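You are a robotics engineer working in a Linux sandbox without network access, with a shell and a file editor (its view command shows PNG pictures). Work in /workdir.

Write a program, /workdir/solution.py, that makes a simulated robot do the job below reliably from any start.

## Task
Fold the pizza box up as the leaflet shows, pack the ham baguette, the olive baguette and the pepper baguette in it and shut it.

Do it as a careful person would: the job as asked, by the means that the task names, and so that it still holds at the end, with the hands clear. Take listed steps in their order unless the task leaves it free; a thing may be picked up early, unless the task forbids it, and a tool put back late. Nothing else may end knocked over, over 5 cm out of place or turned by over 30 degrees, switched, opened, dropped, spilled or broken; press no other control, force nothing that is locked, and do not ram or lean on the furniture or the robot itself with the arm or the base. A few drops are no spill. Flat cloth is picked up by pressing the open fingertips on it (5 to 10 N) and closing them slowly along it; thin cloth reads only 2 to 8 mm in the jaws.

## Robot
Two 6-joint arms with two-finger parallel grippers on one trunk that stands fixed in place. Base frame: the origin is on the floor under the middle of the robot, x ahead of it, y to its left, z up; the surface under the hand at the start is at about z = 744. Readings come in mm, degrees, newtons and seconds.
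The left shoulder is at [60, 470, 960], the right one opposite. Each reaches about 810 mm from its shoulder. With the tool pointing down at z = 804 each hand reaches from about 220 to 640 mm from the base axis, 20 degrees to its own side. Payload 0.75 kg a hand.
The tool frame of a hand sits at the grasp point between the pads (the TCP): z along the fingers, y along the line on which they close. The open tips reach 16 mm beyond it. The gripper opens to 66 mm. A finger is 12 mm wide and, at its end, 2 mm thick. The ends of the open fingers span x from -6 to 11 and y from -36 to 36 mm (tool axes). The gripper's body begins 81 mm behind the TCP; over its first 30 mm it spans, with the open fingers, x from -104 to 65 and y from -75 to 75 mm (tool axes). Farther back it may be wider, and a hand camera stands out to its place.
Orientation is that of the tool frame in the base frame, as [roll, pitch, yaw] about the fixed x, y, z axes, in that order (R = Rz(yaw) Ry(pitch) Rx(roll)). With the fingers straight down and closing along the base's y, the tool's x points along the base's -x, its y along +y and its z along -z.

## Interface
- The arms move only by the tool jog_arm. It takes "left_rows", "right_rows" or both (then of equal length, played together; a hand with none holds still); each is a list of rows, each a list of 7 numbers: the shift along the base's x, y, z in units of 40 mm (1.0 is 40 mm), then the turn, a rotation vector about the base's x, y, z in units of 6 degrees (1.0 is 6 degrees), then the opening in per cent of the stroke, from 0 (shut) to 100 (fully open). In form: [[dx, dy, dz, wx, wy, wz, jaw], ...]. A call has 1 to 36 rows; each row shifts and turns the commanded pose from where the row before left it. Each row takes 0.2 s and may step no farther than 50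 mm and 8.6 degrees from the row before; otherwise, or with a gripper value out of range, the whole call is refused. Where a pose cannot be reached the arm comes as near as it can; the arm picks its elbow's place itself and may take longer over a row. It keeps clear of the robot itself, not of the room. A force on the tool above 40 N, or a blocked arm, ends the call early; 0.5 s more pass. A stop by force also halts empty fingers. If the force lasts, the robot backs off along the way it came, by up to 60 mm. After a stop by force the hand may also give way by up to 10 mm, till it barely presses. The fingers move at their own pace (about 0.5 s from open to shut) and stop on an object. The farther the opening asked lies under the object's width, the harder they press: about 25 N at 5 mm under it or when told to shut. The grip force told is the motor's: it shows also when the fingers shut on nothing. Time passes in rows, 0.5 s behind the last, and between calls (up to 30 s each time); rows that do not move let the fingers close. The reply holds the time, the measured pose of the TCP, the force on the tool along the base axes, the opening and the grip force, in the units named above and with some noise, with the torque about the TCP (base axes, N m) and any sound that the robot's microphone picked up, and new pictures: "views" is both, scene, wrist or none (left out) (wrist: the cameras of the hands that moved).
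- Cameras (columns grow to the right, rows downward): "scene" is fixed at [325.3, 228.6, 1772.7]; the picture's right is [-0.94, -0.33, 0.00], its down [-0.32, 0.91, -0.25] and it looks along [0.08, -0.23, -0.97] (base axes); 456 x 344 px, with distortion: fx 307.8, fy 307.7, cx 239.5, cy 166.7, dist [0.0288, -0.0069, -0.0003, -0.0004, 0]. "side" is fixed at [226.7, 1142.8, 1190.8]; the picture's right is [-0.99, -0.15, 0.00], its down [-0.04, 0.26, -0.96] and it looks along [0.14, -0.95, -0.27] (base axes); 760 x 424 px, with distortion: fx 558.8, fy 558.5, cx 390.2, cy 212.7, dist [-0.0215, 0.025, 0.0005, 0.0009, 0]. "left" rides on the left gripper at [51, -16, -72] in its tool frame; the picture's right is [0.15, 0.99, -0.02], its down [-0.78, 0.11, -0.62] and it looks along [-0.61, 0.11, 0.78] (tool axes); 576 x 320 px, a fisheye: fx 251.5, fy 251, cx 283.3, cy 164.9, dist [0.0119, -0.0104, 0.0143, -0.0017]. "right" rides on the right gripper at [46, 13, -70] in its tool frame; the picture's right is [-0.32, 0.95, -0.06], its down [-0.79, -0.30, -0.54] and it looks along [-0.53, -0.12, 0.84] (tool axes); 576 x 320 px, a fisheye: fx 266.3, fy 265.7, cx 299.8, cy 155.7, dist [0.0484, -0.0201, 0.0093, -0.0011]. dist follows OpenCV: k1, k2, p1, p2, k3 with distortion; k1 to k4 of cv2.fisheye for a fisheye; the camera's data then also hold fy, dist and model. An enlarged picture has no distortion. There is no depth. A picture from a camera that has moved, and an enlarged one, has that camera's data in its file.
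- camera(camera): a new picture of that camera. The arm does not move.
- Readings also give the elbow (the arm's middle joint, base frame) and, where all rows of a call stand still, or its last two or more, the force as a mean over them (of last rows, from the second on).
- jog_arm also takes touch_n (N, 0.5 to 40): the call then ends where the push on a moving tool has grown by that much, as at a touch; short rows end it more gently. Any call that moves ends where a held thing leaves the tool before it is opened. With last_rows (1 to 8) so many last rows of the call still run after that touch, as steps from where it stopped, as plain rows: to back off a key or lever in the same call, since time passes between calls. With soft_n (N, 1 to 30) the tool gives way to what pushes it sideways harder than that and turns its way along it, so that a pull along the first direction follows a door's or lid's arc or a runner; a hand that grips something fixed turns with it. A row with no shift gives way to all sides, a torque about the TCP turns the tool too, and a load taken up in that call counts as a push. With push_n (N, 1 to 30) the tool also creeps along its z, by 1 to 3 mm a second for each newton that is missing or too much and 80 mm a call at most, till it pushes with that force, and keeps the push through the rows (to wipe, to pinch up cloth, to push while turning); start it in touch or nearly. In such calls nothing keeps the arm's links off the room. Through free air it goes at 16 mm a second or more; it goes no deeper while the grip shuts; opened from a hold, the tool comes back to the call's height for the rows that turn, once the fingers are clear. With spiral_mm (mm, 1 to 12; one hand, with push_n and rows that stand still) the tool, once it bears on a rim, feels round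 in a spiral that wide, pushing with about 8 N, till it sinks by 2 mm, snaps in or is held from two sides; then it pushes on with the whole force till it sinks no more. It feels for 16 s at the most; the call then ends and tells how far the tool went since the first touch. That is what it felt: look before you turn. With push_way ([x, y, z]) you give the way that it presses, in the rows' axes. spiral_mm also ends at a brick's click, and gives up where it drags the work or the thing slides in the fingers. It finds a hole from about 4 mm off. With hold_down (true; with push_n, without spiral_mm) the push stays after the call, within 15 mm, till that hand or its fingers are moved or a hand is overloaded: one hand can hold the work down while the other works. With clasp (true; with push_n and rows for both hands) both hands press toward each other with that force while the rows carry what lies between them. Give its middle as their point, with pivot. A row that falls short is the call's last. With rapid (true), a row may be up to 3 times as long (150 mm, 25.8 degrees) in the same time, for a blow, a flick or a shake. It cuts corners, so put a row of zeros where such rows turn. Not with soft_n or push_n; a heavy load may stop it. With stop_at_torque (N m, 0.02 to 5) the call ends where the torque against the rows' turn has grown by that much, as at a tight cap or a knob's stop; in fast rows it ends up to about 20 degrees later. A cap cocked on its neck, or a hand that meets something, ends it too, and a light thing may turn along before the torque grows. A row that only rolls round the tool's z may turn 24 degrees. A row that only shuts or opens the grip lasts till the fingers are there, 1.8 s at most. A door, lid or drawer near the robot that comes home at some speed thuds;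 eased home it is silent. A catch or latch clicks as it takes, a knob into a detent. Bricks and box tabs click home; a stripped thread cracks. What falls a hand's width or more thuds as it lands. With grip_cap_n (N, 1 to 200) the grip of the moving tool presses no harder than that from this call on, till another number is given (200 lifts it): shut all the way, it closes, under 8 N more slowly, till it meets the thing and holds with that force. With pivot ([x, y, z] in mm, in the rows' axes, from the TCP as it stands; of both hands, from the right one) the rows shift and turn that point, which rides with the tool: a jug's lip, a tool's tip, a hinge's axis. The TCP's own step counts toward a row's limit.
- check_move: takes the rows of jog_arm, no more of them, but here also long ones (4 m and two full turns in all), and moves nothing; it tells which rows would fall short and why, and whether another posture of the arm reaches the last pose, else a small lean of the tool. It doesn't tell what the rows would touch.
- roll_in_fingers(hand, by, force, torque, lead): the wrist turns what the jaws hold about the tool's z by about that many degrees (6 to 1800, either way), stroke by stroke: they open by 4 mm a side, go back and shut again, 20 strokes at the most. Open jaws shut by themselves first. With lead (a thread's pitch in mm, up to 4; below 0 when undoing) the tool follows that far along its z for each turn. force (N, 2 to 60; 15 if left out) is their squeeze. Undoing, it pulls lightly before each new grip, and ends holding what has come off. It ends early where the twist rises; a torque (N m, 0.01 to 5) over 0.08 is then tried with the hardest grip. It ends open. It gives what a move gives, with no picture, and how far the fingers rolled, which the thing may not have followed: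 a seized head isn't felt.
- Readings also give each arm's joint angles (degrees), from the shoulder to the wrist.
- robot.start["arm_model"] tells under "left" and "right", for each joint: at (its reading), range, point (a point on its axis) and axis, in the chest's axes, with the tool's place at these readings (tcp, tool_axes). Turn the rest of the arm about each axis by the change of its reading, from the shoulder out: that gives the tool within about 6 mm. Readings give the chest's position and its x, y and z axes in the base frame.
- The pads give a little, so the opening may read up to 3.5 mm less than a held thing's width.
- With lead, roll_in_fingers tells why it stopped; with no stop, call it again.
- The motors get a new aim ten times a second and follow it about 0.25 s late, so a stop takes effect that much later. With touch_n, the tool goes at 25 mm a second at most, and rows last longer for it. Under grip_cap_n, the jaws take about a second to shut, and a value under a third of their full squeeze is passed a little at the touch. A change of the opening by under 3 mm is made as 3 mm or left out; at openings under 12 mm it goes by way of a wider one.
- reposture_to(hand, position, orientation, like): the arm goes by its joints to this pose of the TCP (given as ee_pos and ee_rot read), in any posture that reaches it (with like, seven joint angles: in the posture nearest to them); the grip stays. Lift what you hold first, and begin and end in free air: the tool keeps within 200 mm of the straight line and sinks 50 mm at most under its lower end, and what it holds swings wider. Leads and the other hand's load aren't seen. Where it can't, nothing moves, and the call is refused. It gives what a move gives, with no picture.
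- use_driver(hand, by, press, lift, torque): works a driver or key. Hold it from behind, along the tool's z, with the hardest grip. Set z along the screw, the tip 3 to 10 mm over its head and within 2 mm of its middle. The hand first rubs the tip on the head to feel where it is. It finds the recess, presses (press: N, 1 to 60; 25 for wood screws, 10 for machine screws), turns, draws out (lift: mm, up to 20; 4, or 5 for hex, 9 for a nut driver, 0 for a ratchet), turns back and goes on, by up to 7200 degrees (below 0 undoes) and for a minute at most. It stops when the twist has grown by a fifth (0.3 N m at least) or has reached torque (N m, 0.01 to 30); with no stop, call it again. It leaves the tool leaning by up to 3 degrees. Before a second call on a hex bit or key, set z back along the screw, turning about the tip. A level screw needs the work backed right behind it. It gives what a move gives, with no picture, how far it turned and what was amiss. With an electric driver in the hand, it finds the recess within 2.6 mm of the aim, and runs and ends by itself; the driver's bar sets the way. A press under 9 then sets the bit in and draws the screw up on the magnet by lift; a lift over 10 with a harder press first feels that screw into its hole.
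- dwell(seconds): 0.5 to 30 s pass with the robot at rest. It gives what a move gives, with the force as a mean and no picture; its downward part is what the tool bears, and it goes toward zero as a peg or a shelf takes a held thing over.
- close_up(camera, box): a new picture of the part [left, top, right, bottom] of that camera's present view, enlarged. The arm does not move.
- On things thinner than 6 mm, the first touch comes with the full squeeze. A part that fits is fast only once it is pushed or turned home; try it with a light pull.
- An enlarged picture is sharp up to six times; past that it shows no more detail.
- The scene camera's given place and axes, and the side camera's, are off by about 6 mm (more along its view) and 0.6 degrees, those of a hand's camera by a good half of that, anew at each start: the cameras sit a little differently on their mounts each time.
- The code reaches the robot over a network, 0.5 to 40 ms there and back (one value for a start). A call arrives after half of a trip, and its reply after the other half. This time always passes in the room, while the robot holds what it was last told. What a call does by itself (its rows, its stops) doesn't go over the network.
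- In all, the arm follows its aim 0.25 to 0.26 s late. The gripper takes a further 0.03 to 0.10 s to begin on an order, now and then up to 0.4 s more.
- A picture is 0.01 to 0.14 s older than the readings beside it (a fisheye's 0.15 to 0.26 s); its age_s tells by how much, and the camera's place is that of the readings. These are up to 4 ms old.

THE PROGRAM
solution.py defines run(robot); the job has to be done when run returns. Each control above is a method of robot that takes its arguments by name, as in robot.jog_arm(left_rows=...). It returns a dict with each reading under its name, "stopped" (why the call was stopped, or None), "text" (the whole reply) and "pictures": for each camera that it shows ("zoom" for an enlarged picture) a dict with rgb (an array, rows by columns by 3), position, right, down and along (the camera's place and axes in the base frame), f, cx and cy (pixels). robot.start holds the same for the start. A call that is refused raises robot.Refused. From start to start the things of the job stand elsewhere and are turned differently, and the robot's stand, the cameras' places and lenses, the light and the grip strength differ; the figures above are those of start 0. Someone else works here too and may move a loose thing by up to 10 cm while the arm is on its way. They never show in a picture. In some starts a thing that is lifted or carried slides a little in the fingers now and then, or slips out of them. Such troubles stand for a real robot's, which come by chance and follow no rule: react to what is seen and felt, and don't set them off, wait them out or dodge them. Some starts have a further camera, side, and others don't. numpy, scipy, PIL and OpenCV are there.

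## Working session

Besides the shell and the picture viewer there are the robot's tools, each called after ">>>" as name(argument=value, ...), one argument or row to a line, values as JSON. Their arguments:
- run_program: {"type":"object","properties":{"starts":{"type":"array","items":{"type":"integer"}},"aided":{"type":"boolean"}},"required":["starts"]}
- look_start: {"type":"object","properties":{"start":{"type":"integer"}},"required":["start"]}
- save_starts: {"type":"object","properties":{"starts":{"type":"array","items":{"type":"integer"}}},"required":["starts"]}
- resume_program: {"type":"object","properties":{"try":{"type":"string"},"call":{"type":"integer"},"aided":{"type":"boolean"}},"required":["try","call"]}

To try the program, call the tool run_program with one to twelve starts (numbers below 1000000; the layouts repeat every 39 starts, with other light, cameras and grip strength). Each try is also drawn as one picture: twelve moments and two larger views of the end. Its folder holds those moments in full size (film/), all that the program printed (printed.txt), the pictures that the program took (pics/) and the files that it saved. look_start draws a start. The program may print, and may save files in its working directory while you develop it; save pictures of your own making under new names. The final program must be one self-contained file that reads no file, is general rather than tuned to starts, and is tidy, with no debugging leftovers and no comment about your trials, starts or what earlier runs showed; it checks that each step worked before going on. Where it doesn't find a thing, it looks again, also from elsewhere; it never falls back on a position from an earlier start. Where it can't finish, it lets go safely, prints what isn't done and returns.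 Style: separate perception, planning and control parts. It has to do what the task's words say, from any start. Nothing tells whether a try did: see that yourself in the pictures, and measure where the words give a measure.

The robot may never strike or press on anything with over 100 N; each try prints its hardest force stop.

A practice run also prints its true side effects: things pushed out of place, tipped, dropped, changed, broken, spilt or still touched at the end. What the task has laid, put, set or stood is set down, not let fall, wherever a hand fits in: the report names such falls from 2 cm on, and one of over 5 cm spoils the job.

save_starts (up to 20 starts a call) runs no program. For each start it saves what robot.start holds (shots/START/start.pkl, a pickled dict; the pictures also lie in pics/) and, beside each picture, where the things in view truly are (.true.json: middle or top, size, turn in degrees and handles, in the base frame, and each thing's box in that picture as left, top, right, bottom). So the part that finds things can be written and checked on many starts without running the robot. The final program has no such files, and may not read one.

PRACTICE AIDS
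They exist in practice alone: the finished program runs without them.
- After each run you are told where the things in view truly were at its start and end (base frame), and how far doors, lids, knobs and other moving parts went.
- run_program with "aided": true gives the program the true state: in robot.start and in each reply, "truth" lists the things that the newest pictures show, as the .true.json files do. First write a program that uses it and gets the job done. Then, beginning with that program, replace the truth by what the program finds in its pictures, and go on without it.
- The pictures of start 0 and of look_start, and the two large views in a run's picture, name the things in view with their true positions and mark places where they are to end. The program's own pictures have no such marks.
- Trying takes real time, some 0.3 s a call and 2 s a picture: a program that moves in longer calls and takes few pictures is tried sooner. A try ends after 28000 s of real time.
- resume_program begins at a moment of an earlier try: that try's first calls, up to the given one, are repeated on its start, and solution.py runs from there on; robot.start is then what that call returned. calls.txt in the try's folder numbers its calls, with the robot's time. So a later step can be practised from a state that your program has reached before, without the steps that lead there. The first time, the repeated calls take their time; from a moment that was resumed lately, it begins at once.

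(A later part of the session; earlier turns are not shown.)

>>> run_program(
  starts=[273,274,275,276,277,278,279,280,281,282,283,284],
)

```text
start 273: the program ran to its end; ended at 942 s after 536 calls; force stops 0; side effects: none; picture: runs/067_start273/film.png
truly, at the start (base frame, mm): pizza box middle [388.0, -91.0, 746.0], turned -173.0 degrees; ham baguette middle [591.0, 192.0, 759.0], turned -98.0 degrees; pizza box inside top [389.0, -93.0, 747.0], turned -173.0 degrees; olive baguette middle [431.0, 252.0, 759.0], turned -100.0 degrees; pepper baguette middle [506.0, 221.0, 759.0], turned -84.0 degrees; pizza box right side middle [274.0, -106.0, 746.0], turned to 0.0 degrees (shut 90.0, open 0.0); pizza box front wall middle [373.0, 28.0, 746.0], turned to -0.0 degrees (shut 90.0, open 0.0); pizza box back wall middle [404.0, -211.0, 746.0], turned to -0.0 degrees (shut 90.0, open 0.0); pizza box right front ear middle [258.0, 15.0, 746.0], turned to -0.0 degrees (shut 90.0, open 0.0); pizza box right back ear middle [289.0, -226.0, 746.0], turned to 0.0 degrees (shut 90.0, open 0.0); baking tray middle [517.0, 233.0, 750.0], turned 67.0 degrees; pizza box wall top middle [369.0, 55.0, 746.0], turned to -0.0 degrees (shut 90.0, open 0.0); pizza box left side middle [503.0, -77.0, 746.0], turned to 0.0 degrees (shut 90.0, open 0.0); pizza box inner wall middle [366.0, 82.0, 746.0], turned to 0.0 degrees (shut 90.0, open 0.0); pizza box left front ear middle [487.0, 45.0, 746.0], turned to -0.0 degrees (shut 90.0, open 0.0); pizza box left back ear middle [518.0, -196.0, 746.0], turned to 0.0 degrees (shut 90.0, open 0.0)
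truly, at the end (base frame, mm): pizza box middle [345.0, -15.0, 746.0], turned -177.0 degrees; ham baguette middle [343.0, 40.0, 758.0], turned -178.0 degrees; pizza box inside top [345.0, -17.0, 747.0], turned -177.0 degrees; olive baguette middle [344.0, -20.0, 758.0], turned 178.0 degrees; pepper baguette middle [344.0, -77.0, 758.0], turned 3.0 degrees; baking tray middle [526.0, 232.0, 750.0], turned 67.0 degrees; pizza box left back ear middle [414.0, -105.0, 770.0], turned to 89.6 degrees (shut 90.0, open 0.0); pizza box back wall middle [350.0, -112.0, 770.0], turned to 89.6 degrees (shut 90.0, open 0.0); pizza box wall top middle [341.0, 78.0, 795.0], turned to 81.0 degrees (shut 90.0, open 0.0); leaflet middle [732.0, -248.0, 877.0], turned -107.0 degrees; pizza box left front ear middle [404.0, 81.0, 770.0], turned to 89.6 degrees (shut 90.0, open 0.0); pizza box right back ear middle [285.0, -111.0, 770.0], turned to 89.6 degrees (shut 90.0, open 0.0); pizza box front wall middle [341.0, 82.0, 770.0], turned to 89.5 degrees (shut 90.0, open 0.0); pizza box inner wall middle [341.0, 75.0, 771.0], turned to 98.0 degrees (shut 90.0, open 0.0); pizza box lid flap middle [341.0, 71.0, 772.0], turned to 89.0 degrees (shut 90.0, open 0.0); pizza box right front ear middle [278.0, 75.0, 770.0], turned to 89.6 degrees (shut 90.0, open 0.0)
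truly, parts that move: pizza box right side turns from 90 (shut) to 0 (open) degrees: 0 at the start, 0 to 144.1 on the way, 89.2 at the end; pizza box front wall turns from 90 (shut) to 0 (open) degrees: -0 at the start, -0 to 90.6 on the way, 89.5 at the end; pizza box back wall turns from 90 (shut) to 0 (open) degrees: -0 at the start, -0.4 to 90.5 on the way, 89.6 at the end; pizza box right front ear turns from 90 (shut) to 0 (open) degrees: -0 at the start, -22 to 136.5 on the way, 89.6 at the end; pizza box right back ear turns from 90 (shut) to 0 (open) degrees: 0 at the start, -22 to 142.2 on the way, 89.6 at the end; pizza box wall top turns from 90 (shut) to 0 (open) degrees: -0 at the start, -0 to 97.7 on the way, 81 at the end; pizza box left side turns from 90 (shut) to 0 (open) degrees: 0 at the start, 0 to 146.7 on the way, 89.2 at the end; pizza box inner wall turns from 90 (shut) to 0 (open) degrees: 0 at the start, 0 to 109.1 on the way, 98 at the end
The box is folded, packed and shut.

start 274: the program ran to its end; ended at 1029 s after 598 calls; force stops 1, the hardest at 40 N; side effects: none; picture: runs/067_start274/film.png
truly, at the start (base frame, mm): pizza box middle [316.0, -106.0, 736.0], turned 173.0 degrees; ham baguette middle [402.0, 273.0, 748.0], turned 20.0 degrees; pizza box inside top [316.0, -108.0, 737.0], turned 173.0 degrees; olive baguette middle [368.0, 328.0, 748.0], turned -162.0 degrees; pepper baguette middle [380.0, 410.0, 748.0], turned -164.0 degrees; pizza box front wall middle [331.0, 14.0, 736.0], turned to -0.0 degrees (shut 90.0, open 0.0); pizza box wall top middle [335.0, 41.0, 736.0], turned to -0.0 degrees (shut 90.0, open 0.0); pizza box inner wall middle [338.0, 67.0, 736.0], turned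 to 0.0 degrees (shut 90.0, open 0.0); pizza box right front ear middle [217.0, 30.0, 736.0], turned to -0.0 degrees (shut 90.0, open 0.0); baking tray middle [382.0, 333.0, 739.0], turned -168.0 degrees; pizza box right side middle [201.0, -92.0, 736.0], turned to 0.0 degrees (shut 90.0, open 0.0); pizza box left front ear middle [446.0, 1.0, 736.0], turned to -0.0 degrees (shut 90.0, open 0.0); pizza box left side middle [431.0, -121.0, 736.0], turned to 0.0 degrees (shut 90.0, open 0.0); pizza box back wall middle [301.0, -226.0, 736.0], turned to -0.0 degrees (shut 90.0, open 0.0); pizza box right back ear middle [186.0, -211.0, 736.0], turned to 0.0 degrees (shut 90.0, open 0.0); pizza box left back ear middle [416.0, -240.0, 736.0], turned to 0.0 degrees (shut 90.0, open 0.0)
truly, at the end (base frame, mm): pizza box middle [367.0, -3.0, 736.0], turned -180.0 degrees; ham baguette middle [369.0, 52.0, 747.0], turned 0.0 degrees; pizza box inside top [367.0, -5.0, 737.0], turned -180.0 degrees; olive baguette middle [371.0, -6.0, 747.0], turned -180.0 degrees; pepper baguette middle [365.0, -69.0, 747.0], turned 180.0 degrees; baking tray middle [382.0, 333.0, 739.0], turned -168.0 degrees; pizza box wall top middle [366.0, 90.0, 784.0], turned to 80.4 degrees (shut 90.0, open 0.0); pizza box front wall middle [366.0, 94.0, 760.0], turned to 89.5 degrees (shut 90.0, open 0.0); pizza box left front ear middle [429.0, 91.0, 760.0], turned to 89.6 degrees (shut 90.0, open 0.0); pizza box back wall middle [368.0, -100.0, 760.0], turned to 88.4 degrees (shut 90.0, open 0.0); pizza box left back ear middle [432.0, -96.0, 760.0], turned to 89.5 degrees (shut 90.0, open 0.0); pizza box inner wall middle [367.0, 87.0, 761.0], turned to 98.6 degrees (shut 90.0, open 0.0);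 pizza box lid flap middle [367.0, 83.0, 761.0], turned to 87.3 degrees (shut 90.0, open 0.0); pizza box right front ear middle [304.0, 90.0, 760.0], turned to 89.6 degrees (shut 90.0, open 0.0); pizza box right back ear middle [303.0, -97.0, 760.0], turned to 89.5 degrees (shut 90.0, open 0.0)
truly, parts that move: pizza box front wall turns from 90 (shut) to 0 (open) degrees: -0 at the start, -0 to 90.6 on the way, 89.5 at the end; pizza box wall top turns from 90 (shut) to 0 (open) degrees: -0 at the start, -0 to 97.8 on the way, 80.4 at the end; pizza box inner wall turns from 90 (shut) to 0 (open) degrees: 0 at the start, 0 to 109 on the way, 98.6 at the end; pizza box right front ear turns from 90 (shut) to 0 (open) degrees: -0 at the start, -53.1 to 137.2 on the way, 89.6 at the end; pizza box right side turns from 90 (shut) to 0 (open) degrees: 0 at the start, 0 to 153.4 on the way, 89.3 at the end; pizza box left front ear turns from 90 (shut) to 0 (open) degrees: -0 at the start, -68.4 to 140.1 on the way, 89.6 at the end; pizza box left side turns from 90 (shut) to 0 (open) degrees: 0 at the start, 0 to 157.9 on the way, 89.3 at the end; pizza box back wall turns from 90 (shut) to 0 (open) degrees: -0 at the start, -0.6 to 90.5 on the way, 88.4 at the end
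Trouble in turning the front ears in: stopped in row 31 (right hand): the force on the tool passed its limit at 40 N (the readings are from after the stop); the commanded pose is now the measured one
The box is folded, packed and shut.

start 275: the program ran to its end; ended at 972 s after 559 calls; force stops 0; side effects: none; picture: runs/067_start275/film.png
truly, at the start (base frame, mm): pizza box middle [328.0, -239.0, 738.0], turned -167.0 degrees; ham baguette middle [331.0, 166.0, 751.0], turned -102.0 degrees; pizza box inside top [329.0, -240.0, 740.0], turned -167.0 degrees; olive baguette middle [502.0, 186.0, 751.0], turned 55.0 degrees; pepper baguette middle [403.0, 175.0, 751.0], turned -90.0 degrees; pizza box left side middle [441.0, -213.0, 738.0], turned to 0.0 degrees (shut 90.0, open 0.0); pizza box front wall middle [302.0, -121.0, 738.0], turned to -0.0 degrees (shut 90.0, open 0.0); pizza box left front ear middle [414.0, -94.0, 738.0], turned to -0.0 degrees (shut 90.0, open 0.0); pizza box wall top middle [296.0, -94.0, 738.0], turned to -0.0 degrees (shut 90.0, open 0.0); pizza box back wall middle [355.0, -357.0, 738.0], turned to -0.0 degrees (shut 90.0, open 0.0); pizza box left back ear middle [467.0, -331.0, 738.0], turned to 0.0 degrees (shut 90.0, open 0.0); pizza box inner wall middle [290.0, -68.0, 738.0], turned to 0.0 degrees (shut 90.0, open 0.0); pizza box right side middle [215.0, -264.0, 738.0], turned to 0.0 degrees (shut 90.0, open 0.0); pizza box right front ear middle [188.0, -145.0, 738.0], turned to -0.0 degrees (shut 90.0, open 0.0); pizza box right back ear middle [242.0, -381.0, 738.0], turned to 0.0 degrees (shut 90.0, open 0.0); baking tray middle [416.0, 171.0, 742.0], turned 85.0 degrees
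truly, at the end (base frame, mm): pizza box middle [338.0, -62.0, 738.0], turned 176.0 degrees; ham baguette middle [338.0, -8.0, 751.0], turned 177.0 degrees; pizza box inside top [338.0, -64.0, 740.0], turned 176.0 degrees; olive baguette middle [339.0, -57.0, 751.0], turned -4.0 degrees; pepper baguette middle [335.0, -123.0, 751.0], turned -4.0 degrees; pizza box left back ear middle [397.0, -160.0, 763.0], turned to 89.4 degrees (shut 90.0, open 0.0); pizza box back wall middle [332.0, -160.0, 763.0], turned to 87.6 degrees (shut 90.0, open 0.0); leaflet middle [707.0, -283.0, 870.0], turned -89.0 degrees; baking tray middle [416.0, 172.0, 742.0], turned 85.0 degrees; pizza box right back ear middle [268.0, -151.0, 763.0], turned to 89.8 degrees (shut 90.0, open 0.0); pizza box lid middle [338.0, -69.0, 784.0], turned to 93.9 degrees (shut 90.0, open 0.0); pizza box left lid wing middle [423.0, -72.0, 765.0], turned to 96.8 degrees (shut 90.0, open 0.0); pizza box left side middle [430.0, -68.0, 763.0], turned to 89.5 degrees (shut 90.0, open 0.0)
truly, parts that move: pizza box left side turns from 90 (shut) to 0 (open) degrees: 0 at the start, 0 to 147.4 on the way, 89.5 at the end; pizza box front wall turns from 90 (shut) to 0 (open) degrees: -0 at the start, -0 to 90.5 on the way, 89.5 at the end; pizza box left front ear turns from 90 (shut) to 0 (open) degrees: -0 at the start, -31.2 to 144.5 on the way, 89.6 at the end; pizza box wall top turns from 90 (shut) to 0 (open) degrees: -0 at the start, -0 to 98.2 on the way, 80.2 at the end; pizza box back wall turns from 90 (shut) to 0 (open) degrees: -0 at the start, -0.4 to 90.5 on the way, 87.6 at the end; pizza box left back ear turns from 90 (shut) to 0 (open) degrees: 0 at the start, -31.1 to 143.5 on the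 way, 89.4 at the end; pizza box inner wall turns from 90 (shut) to 0 (open) degrees: 0 at the start, 0 to 109 on the way, 98.8 at the end; pizza box right side turns from 90 (shut) to 0 (open) degrees: 0 at the start, 0 to 147.7 on the way, 89.5 at the end
The box is folded, packed and shut.

start 276: the program ran to its end; ended at 966 s after 553 calls; force stops 0; side effects: none; picture: runs/067_start276/film.png
truly, at the start (base frame, mm): pizza box middle [358.0, -150.0, 744.0], turned 175.0 degrees; ham baguette middle [456.0, 314.0, 756.0], turned -34.0 degrees; pizza box inside top [358.0, -152.0, 746.0], turned 175.0 degrees; olive baguette middle [437.0, 244.0, 756.0], turned 160.0 degrees; pepper baguette middle [410.0, 180.0, 756.0], turned 158.0 degrees; baking tray middle [445.0, 249.0, 748.0], turned 162.0 degrees; pizza box right front ear middle [253.0, -18.0, 744.0], turned to -0.0 degrees (shut 90.0, open 0.0); pizza box front wall middle [368.0, -30.0, 744.0], turned to -0.0 degrees (shut 90.0, open 0.0); pizza box wall top middle [371.0, -3.0, 744.0], turned to -0.0 degrees (shut 90.0, open 0.0); pizza box right side middle [243.0, -140.0, 744.0], turned to 0.0 degrees (shut 90.0, open 0.0); pizza box inner wall middle [373.0, 24.0, 744.0], turned to 0.0 degrees (shut 90.0, open 0.0); pizza box left front ear middle [484.0, -38.0, 744.0], turned to -0.0 degrees (shut 90.0, open 0.0); pizza box left side middle [473.0, -160.0, 744.0], turned to 0.0 degrees (shut 90.0, open 0.0); pizza box right back ear middle [233.0, -260.0, 744.0], turned to 0.0 degrees (shut 90.0, open 0.0); pizza box back wall middle [348.0, -270.0, 744.0], turned to -0.0 degrees (shut 90.0, open 0.0); pizza box left back ear middle [463.0, -280.0, 744.0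], turned to 0.0 degrees (shut 90.0, open 0.0)
truly, at the end (base frame, mm): pizza box middle [315.0, -11.0, 744.0], turned -177.0 degrees; ham baguette middle [315.0, 45.0, 756.0], turned 2.0 degrees; pizza box inside top [316.0, -12.0, 746.0], turned -177.0 degrees; olive baguette middle [321.0, -11.0, 756.0], turned -179.0 degrees; pepper baguette middle [321.0, -73.0, 756.0], turned -176.0 degrees; baking tray middle [445.0, 248.0, 748.0], turned 162.0 degrees; pizza box left back ear middle [386.0, -100.0, 769.0], turned to 89.6 degrees (shut 90.0, open 0.0); pizza box back wall middle [321.0, -107.0, 769.0], turned to 90.0 degrees (shut 90.0, open 0.0); pizza box wall top middle [310.0, 83.0, 793.0], turned to 81.1 degrees (shut 90.0, open 0.0); pizza box left front ear middle [372.0, 86.0, 769.0], turned to 89.6 degrees (shut 90.0, open 0.0); pizza box right back ear middle [256.0, -108.0, 769.0], turned to 89.6 degrees (shut 90.0, open 0.0); pizza box front wall middle [310.0, 86.0, 769.0], turned to 89.5 degrees (shut 90.0, open 0.0); pizza box inner wall middle [310.0, 79.0, 770.0], turned to 98.0 degrees (shut 90.0, open 0.0); pizza box lid flap middle [310.0, 76.0, 771.0], turned to 89.7 degrees (shut 90.0, open 0.0); pizza box right front ear middle [247.0, 79.0, 769.0], turned to 89.6 degrees (shut 90.0, open 0.0)
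truly, parts that move: pizza box right front ear turns from 90 (shut) to 0 (open) degrees: -0 at the start, -28.1 to 135.9 on the way, 89.6 at the end; pizza box front wall turns from 90 (shut) to 0 (open) degrees: -0 at the start, -0 to 90.5 on the way, 89.5 at the end; pizza box wall top turns from 90 (shut) to 0 (open) degrees: -0 at the start, -0 to 97.7 on the way, 81.1 at the end; pizza box right side turns from 90 (shut) to 0 (open) degrees: 0 at the start, 0 to 146.8 on the way, 89.2 at the end; pizza box inner wall turns from 90 (shut) to 0 (open) degrees: 0 at the start, 0 to 109.3 on the way, 98 at the end; pizza box left front ear turns from 90 (shut) to 0 (open) degrees: -0 at the start, -72.7 to 142.1 on the way, 89.6 at the end; pizza box left side turns from 90 (shut) to 0 (open) degrees: 0 at the start, 0 to 159.1 on the way, 89.2 at the end; pizza box right back ear turns from 90 (shut) to 0 (open) degrees: 0 at the start, -28.1 to 145.9 on the way, 89.6 at the end
The box is folded, packed and shut.

start 277: the program ran to its end; ended at 1123 s after 614 calls; force stops 0; side effects: none; picture: runs/067_start277/film.png
truly, at the start (base frame, mm): pizza box middle [298.0, -197.0, 744.0], turned 168.0 degrees; ham baguette middle [547.0, -14.0, 756.0], turned 32.0 degrees; pizza box inside top [298.0, -199.0, 745.0], turned 168.0 degrees; olive baguette middle [473.0, 127.0, 756.0], turned -156.0 degrees; pepper baguette middle [509.0, 58.0, 756.0], turned -173.0 degrees; pizza box left side middle [411.0, -221.0, 744.0], turned to 0.0 degrees (shut 90.0, open 0.0); pizza box left back ear middle [386.0, -339.0, 744.0], turned to 0.0 degrees (shut 90.0, open 0.0); pizza box left front ear middle [436.0, -101.0, 744.0], turned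 to -0.0 degrees (shut 90.0, open 0.0); pizza box back wall middle [273.0, -315.0, 744.0], turned to -0.0 degrees (shut 90.0, open 0.0); pizza box front wall middle [323.0, -79.0, 744.0], turned to -0.0 degrees (shut 90.0, open 0.0); pizza box inner wall middle [334.0, -26.0, 744.0], turned to 0.0 degrees (shut 90.0, open 0.0); pizza box wall top middle [328.0, -52.0, 744.0], turned to -0.0 degrees (shut 90.0, open 0.0); baking tray middle [509.0, 58.0, 747.0], turned -159.0 degrees; pizza box right side middle [185.0, -173.0, 744.0], turned to 0.0 degrees (shut 90.0, open 0.0); pizza box left lid wing middle [352.0, -453.0, 744.0], turned to 0.0 degrees (shut 90.0, open 0.0); leaflet middle [602.0, -463.0, 875.0], turned -108.0 degrees
truly, at the end (base frame, mm): pizza box middle [321.0, -46.0, 744.0], turned -174.0 degrees; ham baguette middle [321.0, 11.0, 755.0], turned 6.0 degrees; pizza box inside top [321.0, -48.0, 745.0], turned -174.0 degrees; olive baguette middle [327.0, -45.0, 755.0], turned -178.0 degrees; pepper baguette middle [332.0, -115.0, 755.0], turned -174.0 degrees; leaflet middle [627.0, -474.0, 875.0], turned -110.0 degrees; pizza box left back ear middle [395.0, -133.0, 768.0], turned to 89.5 degrees (shut 90.0, open 0.0); pizza box back wall middle [331.0, -143.0, 768.0], turned to 88.9 degrees (shut 90.0, open 0.0); pizza box lid middle [322.0, -52.0, 790.0], turned to 92.1 degrees (shut 90.0, open 0.0); pizza box wall top middle [312.0, 47.0, 792.0], turned to 80.1 degrees (shut 90.0, open 0.0); pizza box left front ear middle [374.0, 53.0, 768.0], turned to 89.6 degrees (shut 90.0, open 0.0); pizza box left lid wing middle [407.0, -41.0, 771.0], turned to 93.0 degrees (shut 90.0, open 0.0); pizza box left side middle [412.0, -37.0, 768.0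], turned to 89.3 degrees (shut 90.0, open 0.0); pizza box front wall middle [312.0, 50.0, 768.0], turned to 89.5 degrees (shut 90.0, open 0.0)
truly, parts that move: pizza box left side turns from 90 (shut) to 0 (open) degrees: 0 at the start, 0 to 145.7 on the way, 89.3 at the end; pizza box left back ear turns from 90 (shut) to 0 (open) degrees: 0 at the start, -27.1 to 145.2 on the way, 89.5 at the end; pizza box left front ear turns from 90 (shut) to 0 (open) degrees: -0 at the start, -27.1 to 138.1 on the way, 89.6 at the end; pizza box back wall turns from 90 (shut) to 0 (open) degrees: -0 at the start, -0.6 to 90.5 on the way, 88.9 at the end; pizza box front wall turns from 90 (shut) to 0 (open) degrees: -0 at the start, -0 to 90.9 on the way, 89.5 at the end; pizza box inner wall turns from 90 (shut) to 0 (open) degrees: 0 at the start, 0 to 110.2 on the way, 99 at the end; pizza box wall top turns from 90 (shut) to 0 (open) degrees: -0 at the start, -0 to 97.7 on the way, 80.1 at the end; pizza box right side turns from 90 (shut) to 0 (open) degrees: 0 at the start, 0 to 149.2 on the way, 89.3 at the end
The box is folded, packed and shut.

start 278: the program ran to its end; ended at 1119 s after 638 calls; force stops 0; side effects: none; picture: runs/067_start278/film.png
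truly, at the start (base frame, mm): pizza box middle [447.0, -172.0, 747.0], turned -170.0 degrees; ham baguette middle [390.0, 225.0, 760.0], turned -121.0 degrees; pizza box inside top [447.0, -174.0, 748.0], turned -170.0 degrees; olive baguette middle [353.0, 300.0, 760.0], turned -146.0 degrees; pepper baguette middle [445.0, 162.0, 760.0], turned 53.0 degrees; baking tray middle [399.0, 221.0, 751.0], turned -148.0 degrees; pizza box right front ear middle [312.0, -71.0, 747.0], turned to -0.0 degrees (shut 90.0, open 0.0); pizza box right side middle [333.0, -192.0, 747.0], turned to 0.0 degrees (shut 90.0, open 0.0); pizza box front wall middle [426.0, -53.0, 747.0], turned to -0.0 degrees (shut 90.0, open 0.0); pizza box wall top middle [421.0, -26.0, 747.0], turned to -0.0 degrees (shut 90.0, open 0.0); pizza box inner wall middle [417.0, 1.0, 747.0], turned to 0.0 degrees (shut 90.0, open 0.0); pizza box right back ear middle [354.0, -310.0, 747.0], turned to 0.0 degrees (shut 90.0, open 0.0); pizza box back wall middle [468.0, -291.0, 747.0], turned to -0.0 degrees (shut 90.0, open 0.0); pizza box left front ear middle [540.0, -31.0, 747.0], turned to -0.0 degrees (shut 90.0, open 0.0); pizza box left side middle [561.0, -152.0, 747.0], turned to 0.0 degrees (shut 90.0, open 0.0); pizza box left back ear middle [582.0, -270.0, 747.0], turned to 0.0 degrees (shut 90.0, open 0.0)
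truly, at the end (base frame, mm): pizza box middle [346.0, -94.0, 747.0], turned 180.0 degrees; ham baguette middle [347.0, -37.0, 759.0], turned -179.0 degrees; pizza box inside top [346.0, -95.0, 748.0], turned 180.0 degrees; olive baguette middle [344.0, -91.0, 759.0], turned -180.0 degrees; pepper baguette middle [346.0, -158.0, 759.0], turned -1.0 degrees; baking tray middle [401.0, 219.0, 751.0], turned -148.0 degrees; pizza box left back ear middle [410.0, -187.0, 771.0], turned to 90.0 degrees (shut 90.0, open 0.0); pizza box back wall middle [346.0, -191.0, 771.0], turned to 87.8 degrees (shut 90.0, open 0.0); pizza box right back ear middle [281.0, -187.0, 771.0], turned to 89.4 degrees (shut 90.0, open 0.0); pizza box lid middle [346.0, -101.0, 791.0], turned to 94.3 degrees (shut 90.0, open 0.0); pizza box left lid wing middle [433.0, -98.0, 772.0], turned to 91.0 degrees (shut 90.0, open 0.0); pizza box left side middle [438.0, -94.0, 771.0], turned to 89.6 degrees (shut 90.0, open 0.0); pizza box right lid wing middle [260.0, -98.0, 772.0], turned to 92.1 degrees (shut 90.0, open 0.0); pizza box right side middle [255.0, -93.0, 771.0], turned to 89.5 degrees (shut 90.0, open 0.0); leaflet middle [733.0, -146.0, 878.0], turned -86.0 degrees
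truly, parts that move: pizza box right front ear turns from 90 (shut) to 0 (open) degrees: -0 at the start, -63.4 to 124.8 on the way, 89.6 at the end; pizza box right side turns from 90 (shut) to 0 (open) degrees: 0 at the start, 0 to 156.2 on the way, 89.5 at the end; pizza box front wall turns from 90 (shut) to 0 (open) degrees: -0 at the start, -0 to 90.6 on the way, 89.5 at the end; pizza box wall top turns from 90 (shut) to 0 (open) degrees: -0 at the start, -0.1 to 98.2 on the way, 81 at the end; pizza box inner wall turns from 90 (shut) to 0 (open) degrees: 0 at the start, 0 to 109.3 on the way, 98.1 at the end; pizza box right back ear turns from 90 (shut) to 0 (open) degrees: 0 at the start, -63.3 to 162.2 on the way, 89.4 at the end; pizza box back wall turns from 90 (shut) to 0 (open) degrees: -0 at the start, -0.6 to 90.5 on the way, 87.8 at the end; pizza box left front ear turns from 90 (shut) to 0 (open) degrees: -0 at the start, -74.1 to 129.9 on the way, 89.6 at the end
The box is folded, packed and shut.

start 279: the program ran to its end; ended at 1069 s after 624 calls; force stops 0; side effects: none; picture: runs/067_start279/film.png
truly, at the start (base frame, mm): pizza box middle [344.0, -141.0, 734.0], turned 115.0 degrees; ham baguette middle [538.0, 272.0, 746.0], turned -157.0 degrees; pizza box inside top [343.0, -141.0, 735.0], turned 115.0 degrees; olive baguette middle [598.0, 202.0, 746.0], turned 46.0 degrees; pepper baguette middle [463.0, 323.0, 746.0], turned -145.0 degrees; pizza box front wall middle [454.0, -89.0, 734.0], turned to -0.0 degrees (shut 90.0, open 0.0); pizza box wall top middle [478.0, -78.0, 734.0], turned to -0.0 degrees (shut 90.0, open 0.0); pizza box left side middle [393.0, -245.0, 734.0], turned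 to 0.0 degrees (shut 90.0, open 0.0); pizza box left front ear middle [504.0, -193.0, 734.0], turned to -0.0 degrees (shut 90.0, open 0.0); pizza box inner wall middle [503.0, -67.0, 734.0], turned to 0.0 degrees (shut 90.0, open 0.0); pizza box right side middle [295.0, -36.0, 734.0], turned to 0.0 degrees (shut 90.0, open 0.0); pizza box right front ear middle [406.0, 16.0, 734.0], turned to -0.0 degrees (shut 90.0, open 0.0); pizza box back wall middle [235.0, -192.0, 734.0], turned to -0.0 degrees (shut 90.0, open 0.0); pizza box left back ear middle [284.0, -296.0, 734.0], turned to 0.0 degrees (shut 90.0, open 0.0); pizza box right back ear middle [186.0, -87.0, 734.0], turned to 0.0 degrees (shut 90.0, open 0.0); leaflet middle [677.0, -247.0, 865.0], turned -124.0 degrees
truly, at the end (base frame, mm): pizza box middle [379.0, 66.0, 734.0], turned 176.0 degrees; ham baguette middle [383.0, 119.0, 745.0], turned 175.0 degrees; pizza box inside top [379.0, 64.0, 735.0], turned 176.0 degrees; olive baguette middle [378.0, 62.0, 745.0], turned -4.0 degrees; pepper baguette middle [378.0, 3.0, 745.0], turned 176.0 degrees; pizza box wall top middle [385.0, 159.0, 783.0], turned to 80.2 degrees (shut 90.0, open 0.0); baking tray middle [543.0, 255.0, 738.0], turned 41.0 degrees; pizza box front wall middle [386.0, 163.0, 758.0], turned to 89.5 degrees (shut 90.0, open 0.0); pizza box inner wall middle [385.0, 155.0, 760.0], turned to 98.9 degrees (shut 90.0, open 0.0); pizza box left front ear middle [448.0, 155.0, 758.0], turned to 89.6 degrees (shut 90.0, open 0.0); pizza box lid flap middle [385.0, 152.0, 757.0], turned to 87.4 degrees (shut 90.0, open 0.0); pizza box right front ear middle [323.0, 163.0, 758.0], turned to 89.6 degrees (shut 90.0, open 0.0); leaflet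 middle [677.0, -247.0, 865.0], turned -124.0 degrees; pizza box lid middle [379.0, 60.0, 780.0], turned to 92.6 degrees (shut 90.0, open 0.0); pizza box left lid wing middle [463.0, 57.0, 761.0], turned to 96.9 degrees (shut 90.0, open 0.0); pizza box left side middle [471.0, 60.0, 758.0], turned to 89.4 degrees (shut 90.0, open 0.0)
truly, parts that move: pizza box front wall turns from 90 (shut) to 0 (open) degrees: -0 at the start, -0 to 91.1 on the way, 89.5 at the end; pizza box wall top turns from 90 (shut) to 0 (open) degrees: -0 at the start, -0 to 97.7 on the way, 80.2 at the end; pizza box left side turns from 90 (shut) to 0 (open) degrees: 0 at the start, 0 to 146.5 on the way, 89.4 at the end; pizza box left front ear turns from 90 (shut) to 0 (open) degrees: -0 at the start, -27.9 to 131.3 on the way, 89.6 at the end; pizza box inner wall turns from 90 (shut) to 0 (open) degrees: 0 at the start, 0 to 109.1 on the way, 98.9 at the end; pizza box right side turns from 90 (shut) to 0 (open) degrees: 0 at the start, 0 to 153.9 on the way, 89.4 at the end; pizza box right front ear turns from 90 (shut) to 0 (open) degrees: -0 at the start, -56.2 to 134.1 on the way, 89.6 at the end; pizza box back wall turns from 90 (shut) to 0 (open) degrees: -0 at the start, -0.4 to 90.5 on the way, 88.9 at the end
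The box is folded, packed and shut.

start 280: the program ran to its end; ended at 1215 s after 685 calls; force stops 0; side effects: none; picture: runs/067_start280/film.png
truly, at the start (base frame, mm): pizza box middle [405.0, -79.0, 739.0], turned -159.0 degrees; ham baguette middle [367.0, 295.0, 751.0], turned -17.0 degrees; pizza box inside top [406.0, -81.0, 740.0], turned -159.0 degrees; olive baguette middle [362.0, 402.0, 751.0], turned -167.0 degrees; pepper baguette middle [387.0, 209.0, 751.0], turned 8.0 degrees; baking tray middle [371.0, 303.0, 743.0], turned -173.0 degrees; pizza box right side middle [297.0, -120.0, 739.0], turned to 0.0 degrees (shut 90.0, open 0.0); pizza box front wall middle [362.0, 34.0, 739.0], turned to -0.0 degrees (shut 90.0, open 0.0); pizza box right front ear middle [254.0, -6.0, 739.0], turned to -0.0 degrees (shut 90.0, open 0.0); pizza box wall top middle [353.0, 59.0, 739.0], turned to -0.0 degrees (shut 90.0, open 0.0); pizza box inner wall middle [343.0, 84.0, 739.0], turned to 0.0 degrees (shut 90.0, open 0.0); pizza box left side middle [513.0, -38.0, 739.0], turned to 0.0 degrees (shut 90.0, open 0.0); pizza box back wall middle [448.0, -192.0, 739.0], turned to -0.0 degrees (shut 90.0, open 0.0); pizza box right back ear middle [340.0, -233.0, 739.0], turned to 0.0 degrees (shut 90.0, open 0.0); pizza box left front ear middle [470.0, 76.0, 739.0], turned to -0.0 degrees (shut 90.0, open 0.0); pizza box left back ear middle [556.0, -151.0, 739.0], turned to 0.0 degrees (shut 90.0, open 0.0)
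truly, at the end (base frame, mm): pizza box middle [339.0, -20.0, 739.0], turned -163.0 degrees; ham baguette middle [321.0, 34.0, 750.0], turned 17.0 degrees; pizza box inside top [340.0, -22.0, 740.0], turned -163.0 degrees; olive baguette middle [337.0, -19.0, 750.0], turned -163.0 degrees; pepper baguette middle [356.0, -80.0, 750.0], turned 17.0 degrees; baking tray middle [381.0, 297.0, 743.0], turned -174.0 degrees; pizza box back wall middle [368.0, -113.0, 763.0], turned to 87.4 degrees (shut 90.0, open 0.0); pizza box right back ear middle [305.0, -128.0, 763.0], turned to 89.6 degrees (shut 90.0, open 0.0); pizza box left back ear middle [429.0, -90.0, 763.0], turned to 89.6 degrees (shut 90.0, open 0.0); pizza box left front ear middle [372.0, 88.0, 763.0], turned to 89.6 degrees (shut 90.0, open 0.0); pizza box wall top middle [312.0, 69.0, 787.0], turned to 80.0 degrees (shut 90.0, open 0.0); pizza box front wall middle [311.0, 73.0, 763.0], turned to 89.5 degrees (shut 90.0, open 0.0); pizza box inner wall middle [313.0, 66.0, 764.0], turned to 99.0 degrees (shut 90.0, open 0.0); pizza box lid flap middle [314.0, 62.0, 765.0], turned to 86.5 degrees (shut 90.0, open 0.0); pizza box lid middle [341.0, -27.0, 786.0], turned to 93.2 degrees (shut 90.0, open 0.0)
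truly, parts that move: pizza box right side turns from 90 (shut) to 0 (open) degrees: 0 at the start, 0 to 151.5 on the way, 89.3 at the end; pizza box front wall turns from 90 (shut) to 0 (open) degrees: -0 at the start, -0 to 90.6 on the way, 89.5 at the end; pizza box right front ear turns from 90 (shut) to 0 (open) degrees: -0 at the start, -47.1 to 135.9 on the way, 89.6 at the end; pizza box wall top turns from 90 (shut) to 0 (open) degrees: -0 at the start, -0 to 97.8 on the way, 80 at the end; pizza box inner wall turns from 90 (shut) to 0 (open) degrees: 0 at the start, 0 to 110.8 on the way, 99 at the end; pizza box left side turns from 90 (shut) to 0 (open) degrees: 0 at the start, 0 to 158.9 on the way, 89.3 at the end; pizza box back wall turns from 90 (shut) to 0 (open) degrees: -0 at the start, -0.7 to 90.5 on the way, 87.4 at the end; pizza box right back ear turns from 90 (shut) to 0 (open) degrees: 0 at the start, -47.1 to 139.2 on the way, 89.6 at the end
Trouble in packing the ham baguette: stopped in row 8 (left hand): the held thing left the tool; the commanded pose is now the measured one
Trouble in packing the olive baguette: stopped in row 12 (left hand): the held thing left the tool; the commanded pose is now the measured one
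Trouble in packing the olive baguette: it is not where it was
The box is folded, packed and shut.

start 281: the program ran to its end; ended at 1115 s after 648 calls; force stops 0; side effects: none; picture: runs/067_start281/film.png
truly, at the start (base frame, mm): pizza box middle [413.0, -226.0, 732.0], turned 179.0 degrees; ham baguette middle [494.0, 108.0, 744.0], turned -140.0 degrees; pizza box inside top [413.0, -227.0, 734.0], turned 179.0 degrees; olive baguette middle [472.0, 183.0, 744.0], turned -137.0 degrees; pepper baguette middle [430.0, 235.0, 744.0], turned 41.0 degrees; baking tray middle [468.0, 172.0, 736.0], turned -157.0 degrees; pizza box right front ear middle [299.0, -102.0, 732.0], turned to -0.0 degrees (shut 90.0, open 0.0); pizza box right side middle [297.0, -224.0, 732.0], turned to 0.0 degrees (shut 90.0, open 0.0); pizza box front wall middle [414.0, -105.0, 732.0], turned to -0.0 degrees (shut 90.0, open 0.0); pizza box wall top middle [415.0, -78.0, 732.0], turned to -0.0 degrees (shut 90.0, open 0.0); pizza box inner wall middle [415.0, -51.0, 732.0], turned to 0.0 degrees (shut 90.0, open 0.0); pizza box right back ear middle [296.0, -345.0, 732.0], turned to 0.0 degrees (shut 90.0, open 0.0); pizza box back wall middle [412.0, -346.0, 732.0], turned to -0.0 degrees (shut 90.0, open 0.0); pizza box left front ear middle [530.0, -105.0, 732.0], turned to -0.0 degrees (shut 90.0, open 0.0); pizza box left side middle [529.0, -227.0, 732.0], turned to 0.0 degrees (shut 90.0, open 0.0); pizza box left back ear middle [527.0, -347.0, 732.0], turned to 0.0 degrees (shut 90.0, open 0.0)
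truly, at the end (base frame, mm): pizza box middle [335.0, -39.0, 732.0], turned -167.0 degrees; ham baguette middle [317.0, 13.0, 743.0], turned -169.0 degrees; pizza box inside top [335.0, -40.0, 734.0], turned -167.0 degrees; olive baguette middle [340.0, -34.0, 743.0], turned -166.0 degrees; pepper baguette middle [352.0, -101.0, 743.0], turned 14.0 degrees; baking tray middle [468.0, 172.0, 736.0], turned -157.0 degrees; leaflet middle [721.0, -332.0, 863.0], turned -104.0 degrees; pizza box back wall middle [357.0, -134.0, 756.0], turned to 87.5 degrees (shut 90.0, open 0.0); pizza box right back ear middle [293.0, -144.0, 757.0], turned to 89.6 degrees (shut 90.0, open 0.0); pizza box left back ear middle [419.0, -115.0, 757.0], turned to 89.4 degrees (shut 90.0, open 0.0); pizza box left front ear middle [374.0, 67.0, 757.0], turned to 89.6 degrees (shut 90.0, open 0.0); pizza box wall top middle [314.0, 53.0, 781.0], turned to 80.5 degrees (shut 90.0, open 0.0); pizza box front wall middle [313.0, 56.0, 756.0], turned to 89.5 degrees (shut 90.0, open 0.0); pizza box lid middle [336.0, -45.0, 779.0], turned to 93.3 degrees (shut 90.0, open 0.0); pizza box inner wall middle [314.0, 49.0, 758.0], turned to 98.5 degrees (shut 90.0, open 0.0)
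truly, parts that move: pizza box right front ear turns from 90 (shut) to 0 (open) degrees: -0 at the start, -27.9 to 133.5 on the way, 89.6 at the end; pizza box right side turns from 90 (shut) to 0 (open) degrees: 0 at the start, 0 to 146.6 on the way, 89.3 at the end; pizza box front wall turns from 90 (shut) to 0 (open) degrees: -0 at the start, -0 to 90.8 on the way, 89.5 at the end; pizza box wall top turns from 90 (shut) to 0 (open) degrees: -0 at the start, -0 to 97.7 on the way, 80.5 at the end; pizza box inner wall turns from 90 (shut) to 0 (open) degrees: 0 at the start, 0 to 109.1 on the way, 98.5 at the end; pizza box right back ear turns from 90 (shut) to 0 (open) degrees: 0 at the start, -27.9 to 157 on the way, 89.6 at the end; pizza box back wall turns from 90 (shut) to 0 (open) degrees: -0 at the start, -0.4 to 90.5 on the way, 87.5 at the end; pizza box left front ear turns from 90 (shut) to 0 (open) degrees: -0 at the start, -29 to 128 on the way, 89.6 at the end
The box is folded, packed and shut.

start 282: the program ran to its end; ended at 1007 s after 585 calls; force stops 1, the hardest at 41 N; side effects: none; picture: runs/067_start282/film.png
truly, at the start (base frame, mm): pizza box middle [479.0, -118.0, 738.0], turned -168.0 degrees; ham baguette middle [563.0, 248.0, 751.0], turned -93.0 degrees; pizza box inside top [479.0, -120.0, 740.0], turned -168.0 degrees; olive baguette middle [406.0, 277.0, 751.0], turned 68.0 degrees; pepper baguette middle [483.0, 271.0, 751.0], turned 66.0 degrees; pizza box right front ear middle [340.0, -23.0, 738.0], turned to -0.0 degrees (shut 90.0, open 0.0); baking tray middle [472.0, 272.0, 742.0], turned 70.0 degrees; pizza box right side middle [365.0, -143.0, 738.0], turned to 0.0 degrees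 (shut 90.0, open 0.0); pizza box front wall middle [453.0, 0.0, 738.0], turned to -0.0 degrees (shut 90.0, open 0.0); pizza box wall top middle [448.0, 27.0, 738.0], turned to -0.0 degrees (shut 90.0, open 0.0); pizza box inner wall middle [442.0, 53.0, 738.0], turned to 0.0 degrees (shut 90.0, open 0.0); pizza box left front ear middle [566.0, 26.0, 738.0], turned to -0.0 degrees (shut 90.0, open 0.0); pizza box right back ear middle [391.0, -260.0, 738.0], turned to 0.0 degrees (shut 90.0, open 0.0); pizza box left side middle [592.0, -94.0, 738.0], turned to 0.0 degrees (shut 90.0, open 0.0); pizza box back wall middle [504.0, -236.0, 738.0], turned to -0.0 degrees (shut 90.0, open 0.0); pizza box left back ear middle [617.0, -212.0, 738.0], turned to 0.0 degrees (shut 90.0, open 0.0)
truly, at the end (base frame, mm): pizza box middle [364.0, -7.0, 738.0], turned -172.0 degrees; ham baguette middle [357.0, 48.0, 750.0], turned -172.0 degrees; pizza box inside top [364.0, -9.0, 740.0], turned -172.0 degrees; olive baguette middle [360.0, -8.0, 750.0], turned 7.0 degrees; pepper baguette middle [373.0, -72.0, 750.0], turned 7.0 degrees; baking tray middle [472.0, 272.0, 742.0], turned 70.0 degrees; pizza box wall top middle [351.0, 86.0, 787.0], turned to 80.6 degrees (shut 90.0, open 0.0); pizza box back wall middle [377.0, -104.0, 762.0], turned to 87.5 degrees (shut 90.0, open 0.0); pizza box left front ear middle [413.0, 94.0, 763.0], turned to 89.6 degrees (shut 90.0, open 0.0); pizza box right back ear middle [313.0, -108.0, 763.0], turned to 89.6 degrees (shut 90.0, open 0.0); pizza box left back ear middle [441.0, -91.0, 763.0], turned to 89.4 degrees (shut 90.0, open 0.0); pizza box front wall middle [351.0, 89.0, 762.0], turned to 89.5 degrees (shut 90.0, open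 0.0); pizza box inner wall middle [352.0, 82.0, 764.0], turned to 98.5 degrees (shut 90.0, open 0.0); pizza box lid flap middle [352.0, 77.0, 763.0], turned to 86.0 degrees (shut 90.0, open 0.0); pizza box right front ear middle [289.0, 77.0, 763.0], turned to 89.6 degrees (shut 90.0, open 0.0)
truly, parts that move: pizza box right front ear turns from 90 (shut) to 0 (open) degrees: -0 at the start, -27.9 to 126.8 on the way, 89.6 at the end; pizza box right side turns from 90 (shut) to 0 (open) degrees: 0 at the start, 0 to 146.6 on the way, 89.4 at the end; pizza box front wall turns from 90 (shut) to 0 (open) degrees: -0 at the start, -0 to 90 on the way, 89.5 at the end; pizza box wall top turns from 90 (shut) to 0 (open) degrees: -0 at the start, -0 to 97.6 on the way, 80.6 at the end; pizza box inner wall turns from 90 (shut) to 0 (open) degrees: 0 at the start, 0 to 109.4 on the way, 98.5 at the end; pizza box left front ear turns from 90 (shut) to 0 (open) degrees: -0 at the start, -35.5 to 136.5 on the way, 89.6 at the end; pizza box right back ear turns from 90 (shut) to 0 (open) degrees: 0 at the start, -27.9 to 159.8 on the way, 89.6 at the end; pizza box left side turns from 90 (shut) to 0 (open) degrees: 0 at the start, 0 to 148.6 on the way, 89.4 at the end
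Trouble in turning the back ears in: stopped in row 8 (right hand): the force on the tool passed its limit at 41 N (the readings are from after the stop); the commanded pose is now the measured one
The box is folded, packed and shut.

start 283: the program ran to its end; ended at 1078 s after 636 calls; force stops 0; side effects: none; picture: runs/067_start283/film.png
truly, at the start (base frame, mm): pizza box middle [315.0, -209.0, 745.0], turned 171.0 degrees; ham baguette middle [318.0, 188.0, 758.0], turned 86.0 degrees; pizza box inside top [315.0, -210.0, 746.0], turned 171.0 degrees; olive baguette middle [404.0, 149.0, 758.0], turned 69.0 degrees; pepper baguette middle [473.0, 121.0, 758.0], turned -90.0 degrees; pizza box left side middle [430.0, -227.0, 745.0], turned to 0.0 degrees (shut 90.0, open 0.0); pizza box left back ear middle [410.0, -346.0, 745.0], turned to 0.0 degrees (shut 90.0, open 0.0); pizza box back wall middle [296.0, -328.0, 745.0], turned to -0.0 degrees (shut 90.0, open 0.0); leaflet middle [628.0, -237.0, 876.0], turned -95.0 degrees; pizza box left front ear middle [449.0, -107.0, 745.0], turned to -0.0 degrees (shut 90.0, open 0.0); baking tray middle [390.0, 152.0, 749.0], turned 70.0 degrees; pizza box front wall middle [335.0, -90.0, 745.0], turned to -0.0 degrees (shut 90.0, open 0.0); pizza box wall top middle [339.0, -63.0, 745.0], turned to -0.0 degrees (shut 90.0, open 0.0); pizza box right side middle [201.0, -190.0, 745.0], turned to 0.0 degrees (shut 90.0, open 0.0); pizza box left lid wing middle [381.0, -462.0, 745.0], turned to 0.0 degrees (shut 90.0, open 0.0); pizza box right back ear middle [182.0, -309.0, 745.0], turned to 0.0 degrees (shut 90.0, open 0.0)
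truly, at the end (base frame, mm): pizza box middle [300.0, -42.0, 745.0], turned -175.0 degrees; ham baguette middle [293.0, 11.0, 756.0], turned 5.0 degrees; pizza box inside top [300.0, -43.0, 746.0], turned -175.0 degrees; olive baguette middle [297.0, -38.0, 756.0], turned 7.0 degrees; pepper baguette middle [299.0, -102.0, 756.0], turned 179.0 degrees; leaflet middle [628.0, -237.0, 876.0], turned -95.0 degrees; pizza box left back ear middle [372.0, -129.0, 769.0], turned to 89.4 degrees (shut 90.0, open 0.0); baking tray middle [385.0, 153.0, 749.0], turned 70.0 degrees; pizza box back wall middle [308.0, -139.0, 769.0], turned to 87.5 degrees (shut 90.0, open 0.0); pizza box left front ear middle [354.0, 57.0, 769.0], turned to 89.6 degrees (shut 90.0, open 0.0); pizza box lid middle [301.0, -49.0, 791.0], turned to 93.8 degrees (shut 90.0, open 0.0); pizza box wall top middle [292.0, 52.0, 793.0], turned to 81.9 degrees (shut 90.0, open 0.0); pizza box left lid wing middle [386.0, -38.0, 772.0], turned to 93.6 degrees (shut 90.0, open 0.0); pizza box left side middle [391.0, -34.0, 769.0], turned to 89.8 degrees (shut 90.0, open 0.0); pizza box front wall middle [292.0, 55.0, 769.0], turned to 89.5 degrees (shut 90.0, open 0.0)
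truly, parts that move: pizza box left side turns from 90 (shut) to 0 (open) degrees: 0 at the start, 0 to 157.9 on the way, 89.8 at the end; pizza box left back ear turns from 90 (shut) to 0 (open) degrees: 0 at the start, -68.8 to 144.5 on the way, 89.4 at the end; pizza box back wall turns from 90 (shut) to 0 (open) degrees: -0 at the start, -1.2 to 90.5 on the way, 87.5 at the end; pizza box left front ear turns from 90 (shut) to 0 (open) degrees: -0 at the start, -68.9 to 140.6 on the way, 89.6 at the end; pizza box front wall turns from 90 (shut) to 0 (open) degrees: -0 at the start, -0 to 91.4 on the way, 89.5 at the end; pizza box wall top turns from 90 (shut) to 0 (open) degrees: -0 at the start, -0 to 98.8 on the way, 81.9 at the end; pizza box right side turns from 90 (shut) to 0 (open) degrees: 0 at the start, 0 to 149.1 on the way, 89.4 at the end; pizza box left lid wing turns from 90 (shut) to 0 (open) degrees: 0 at the start, 0 to 162.4 on the way, 93.6 at the end
Trouble in packing the pepper baguette: stopped in row 7 (left hand): the held thing left the tool; the commanded pose is now the measured one
The box is folded, packed and shut.

start 284: the program ran to its end; ended at 1081 s after 621 calls; force stops 0; side effects: none; picture: runs/067_start284/film.png
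truly, at the start (base frame, mm): pizza box middle [307.0, -14.0, 750.0], turned -166.0 degrees; ham baguette middle [378.0, 262.0, 763.0], turned -106.0 degrees; pizza box inside top [308.0, -16.0, 752.0], turned -166.0 degrees; olive baguette middle [492.0, 230.0, 763.0], turned 67.0 degrees; pepper baguette middle [299.0, 293.0, 763.0], turned 80.0 degrees; baking tray middle [397.0, 267.0, 755.0], turned -107.0 degrees; pizza box right side middle [195.0, -43.0, 750.0], turned to 0.0 degrees (shut 90.0, open 0.0); pizza box back wall middle [338.0, -131.0, 750.0], turned to -0.0 degrees (shut 90.0, open 0.0); pizza box right back ear middle [226.0, -159.0, 750.0], turned to 0.0 degrees (shut 90.0, open 0.0); pizza box left side middle [420.0, 15.0, 750.0], turned to 0.0 degrees (shut 90.0, open 0.0); pizza box front wall middle [277.0, 103.0, 750.0], turned to -0.0 degrees (shut 90.0, open 0.0); pizza box left back ear middle [449.0, -102.0, 750.0], turned to 0.0 degrees (shut 90.0, open 0.0); pizza box right front ear middle [165.0, 76.0, 750.0], turned to -0.0 degrees (shut 90.0, open 0.0); pizza box left front ear middle [389.0, 133.0, 750.0], turned to -0.0 degrees (shut 90.0, open 0.0); pizza box wall top middle [271.0, 130.0, 750.0], turned to -0.0 degrees (shut 90.0, open 0.0); pizza box inner wall middle [264.0, 156.0, 750.0], turned to 0.0 degrees (shut 90.0, open 0.0)
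truly, at the end (base frame, mm): pizza box middle [346.0, 0.0, 750.0], turned 178.0 degrees; ham baguette middle [347.0, 55.0, 762.0], turned 178.0 degrees; pizza box inside top [346.0, -1.0, 752.0], turned 178.0 degrees; olive baguette middle [345.0, 2.0, 762.0], turned -1.0 degrees; pepper baguette middle [341.0, -63.0, 762.0], turned -1.0 degrees; baking tray middle [399.0, 267.0, 755.0], turned -107.0 degrees; pizza box wall top middle [348.0, 94.0, 799.0], turned to 81.2 degrees (shut 90.0, open 0.0); pizza box left back ear middle [408.0, -95.0, 775.0], turned to 89.8 degrees (shut 90.0, open 0.0); pizza box back wall middle [343.0, -97.0, 774.0], turned to 88.2 degrees (shut 90.0, open 0.0); pizza box left front ear middle [411.0, 92.0, 775.0], turned to 89.6 degrees (shut 90.0, open 0.0); pizza box front wall middle [348.0, 97.0, 774.0], turned to 89.5 degrees (shut 90.0, open 0.0); pizza box inner wall middle [348.0, 90.0, 776.0], turned to 97.8 degrees (shut 90.0, open 0.0); pizza box lid flap middle [348.0, 86.0, 776.0], turned to 87.1 degrees (shut 90.0, open 0.0); pizza box right back ear middle [279.0, -91.0, 775.0], turned to 89.4 degrees (shut 90.0, open 0.0); pizza box right front ear middle [286.0, 95.0, 775.0], turned to 89.6 degrees (shut 90.0, open 0.0); leaflet middle [674.0, -85.0, 881.0], turned -73.0 degrees
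truly, parts that move: pizza box right side turns from 90 (shut) to 0 (open) degrees: 0 at the start, 0 to 152.8 on the way, 89.3 at the end; pizza box back wall turns from 90 (shut) to 0 (open) degrees: -0 at the start, -0.5 to 90.5 on the way, 88.2 at the end; pizza box right back ear turns from 90 (shut) to 0 (open) degrees: 0 at the start, -51.2 to 138.4 on the way, 89.4 at the end; pizza box left side turns from 90 (shut) to 0 (open) degrees: 0 at the start, 0 to 146.6 on the way, 89.3 at the end; pizza box front wall turns from 90 (shut) to 0 (open) degrees: -0 at the start, -0 to 90.6 on the way, 89.5 at the end; pizza box left back ear turns from 90 (shut) to 0 (open) degrees: 0 at the start, -27.9 to 152.2 on the way, 89.8 at the end; pizza box right front ear turns from 90 (shut) to 0 (open) degrees: -0 at the start, -51.3 to 137.1 on the way, 89.6 at the end; pizza box left front ear turns from 90 (shut) to 0 (open) degrees: -0 at the start, -27.9 to 141.3 on the way, 89.6 at the end
The box is folded, packed and shut.
```

```bash
cd /workdir && ls runs/067_start273 runs/067_start273/film && cat > dev/endm.py <<'E'
import sys,glob,cv2,numpy as np
ims=[]
for d in sorted(glob.glob('/workdir/runs/'+sys.argv[1])):
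    f=cv2.imread(d+'/film.png'); im=cv2.resize(f[600:],None,fx=0.75,fy=0.75,interpolation=cv2.INTER_AREA)
    cv2.putText(im,d.split('start')[-1],(5,290),0,0.8,(0,0,255),2); ims.append(im)
if len(ims)%2: ims.append(ims[0]*0)
cv2.imwrite('/tmp/ends.png',np.vstack([np.hstack(ims[i:i+2]) for i in range(0,len(ims),2)]))
E
python3 dev/endm.py '067*'
```

```text
runs/067_start273:
calls.txt
film
film.png
pics
printed.txt
solution.py

runs/067_start273/film:
00_0s.png
01_29s.png
02_69s.png
03_107s.png
04_161s.png
05_266s.png
06_323s.png
07_450s.png
08_623s.png
09_777s.png
10_847s.png
11_942s.png
```

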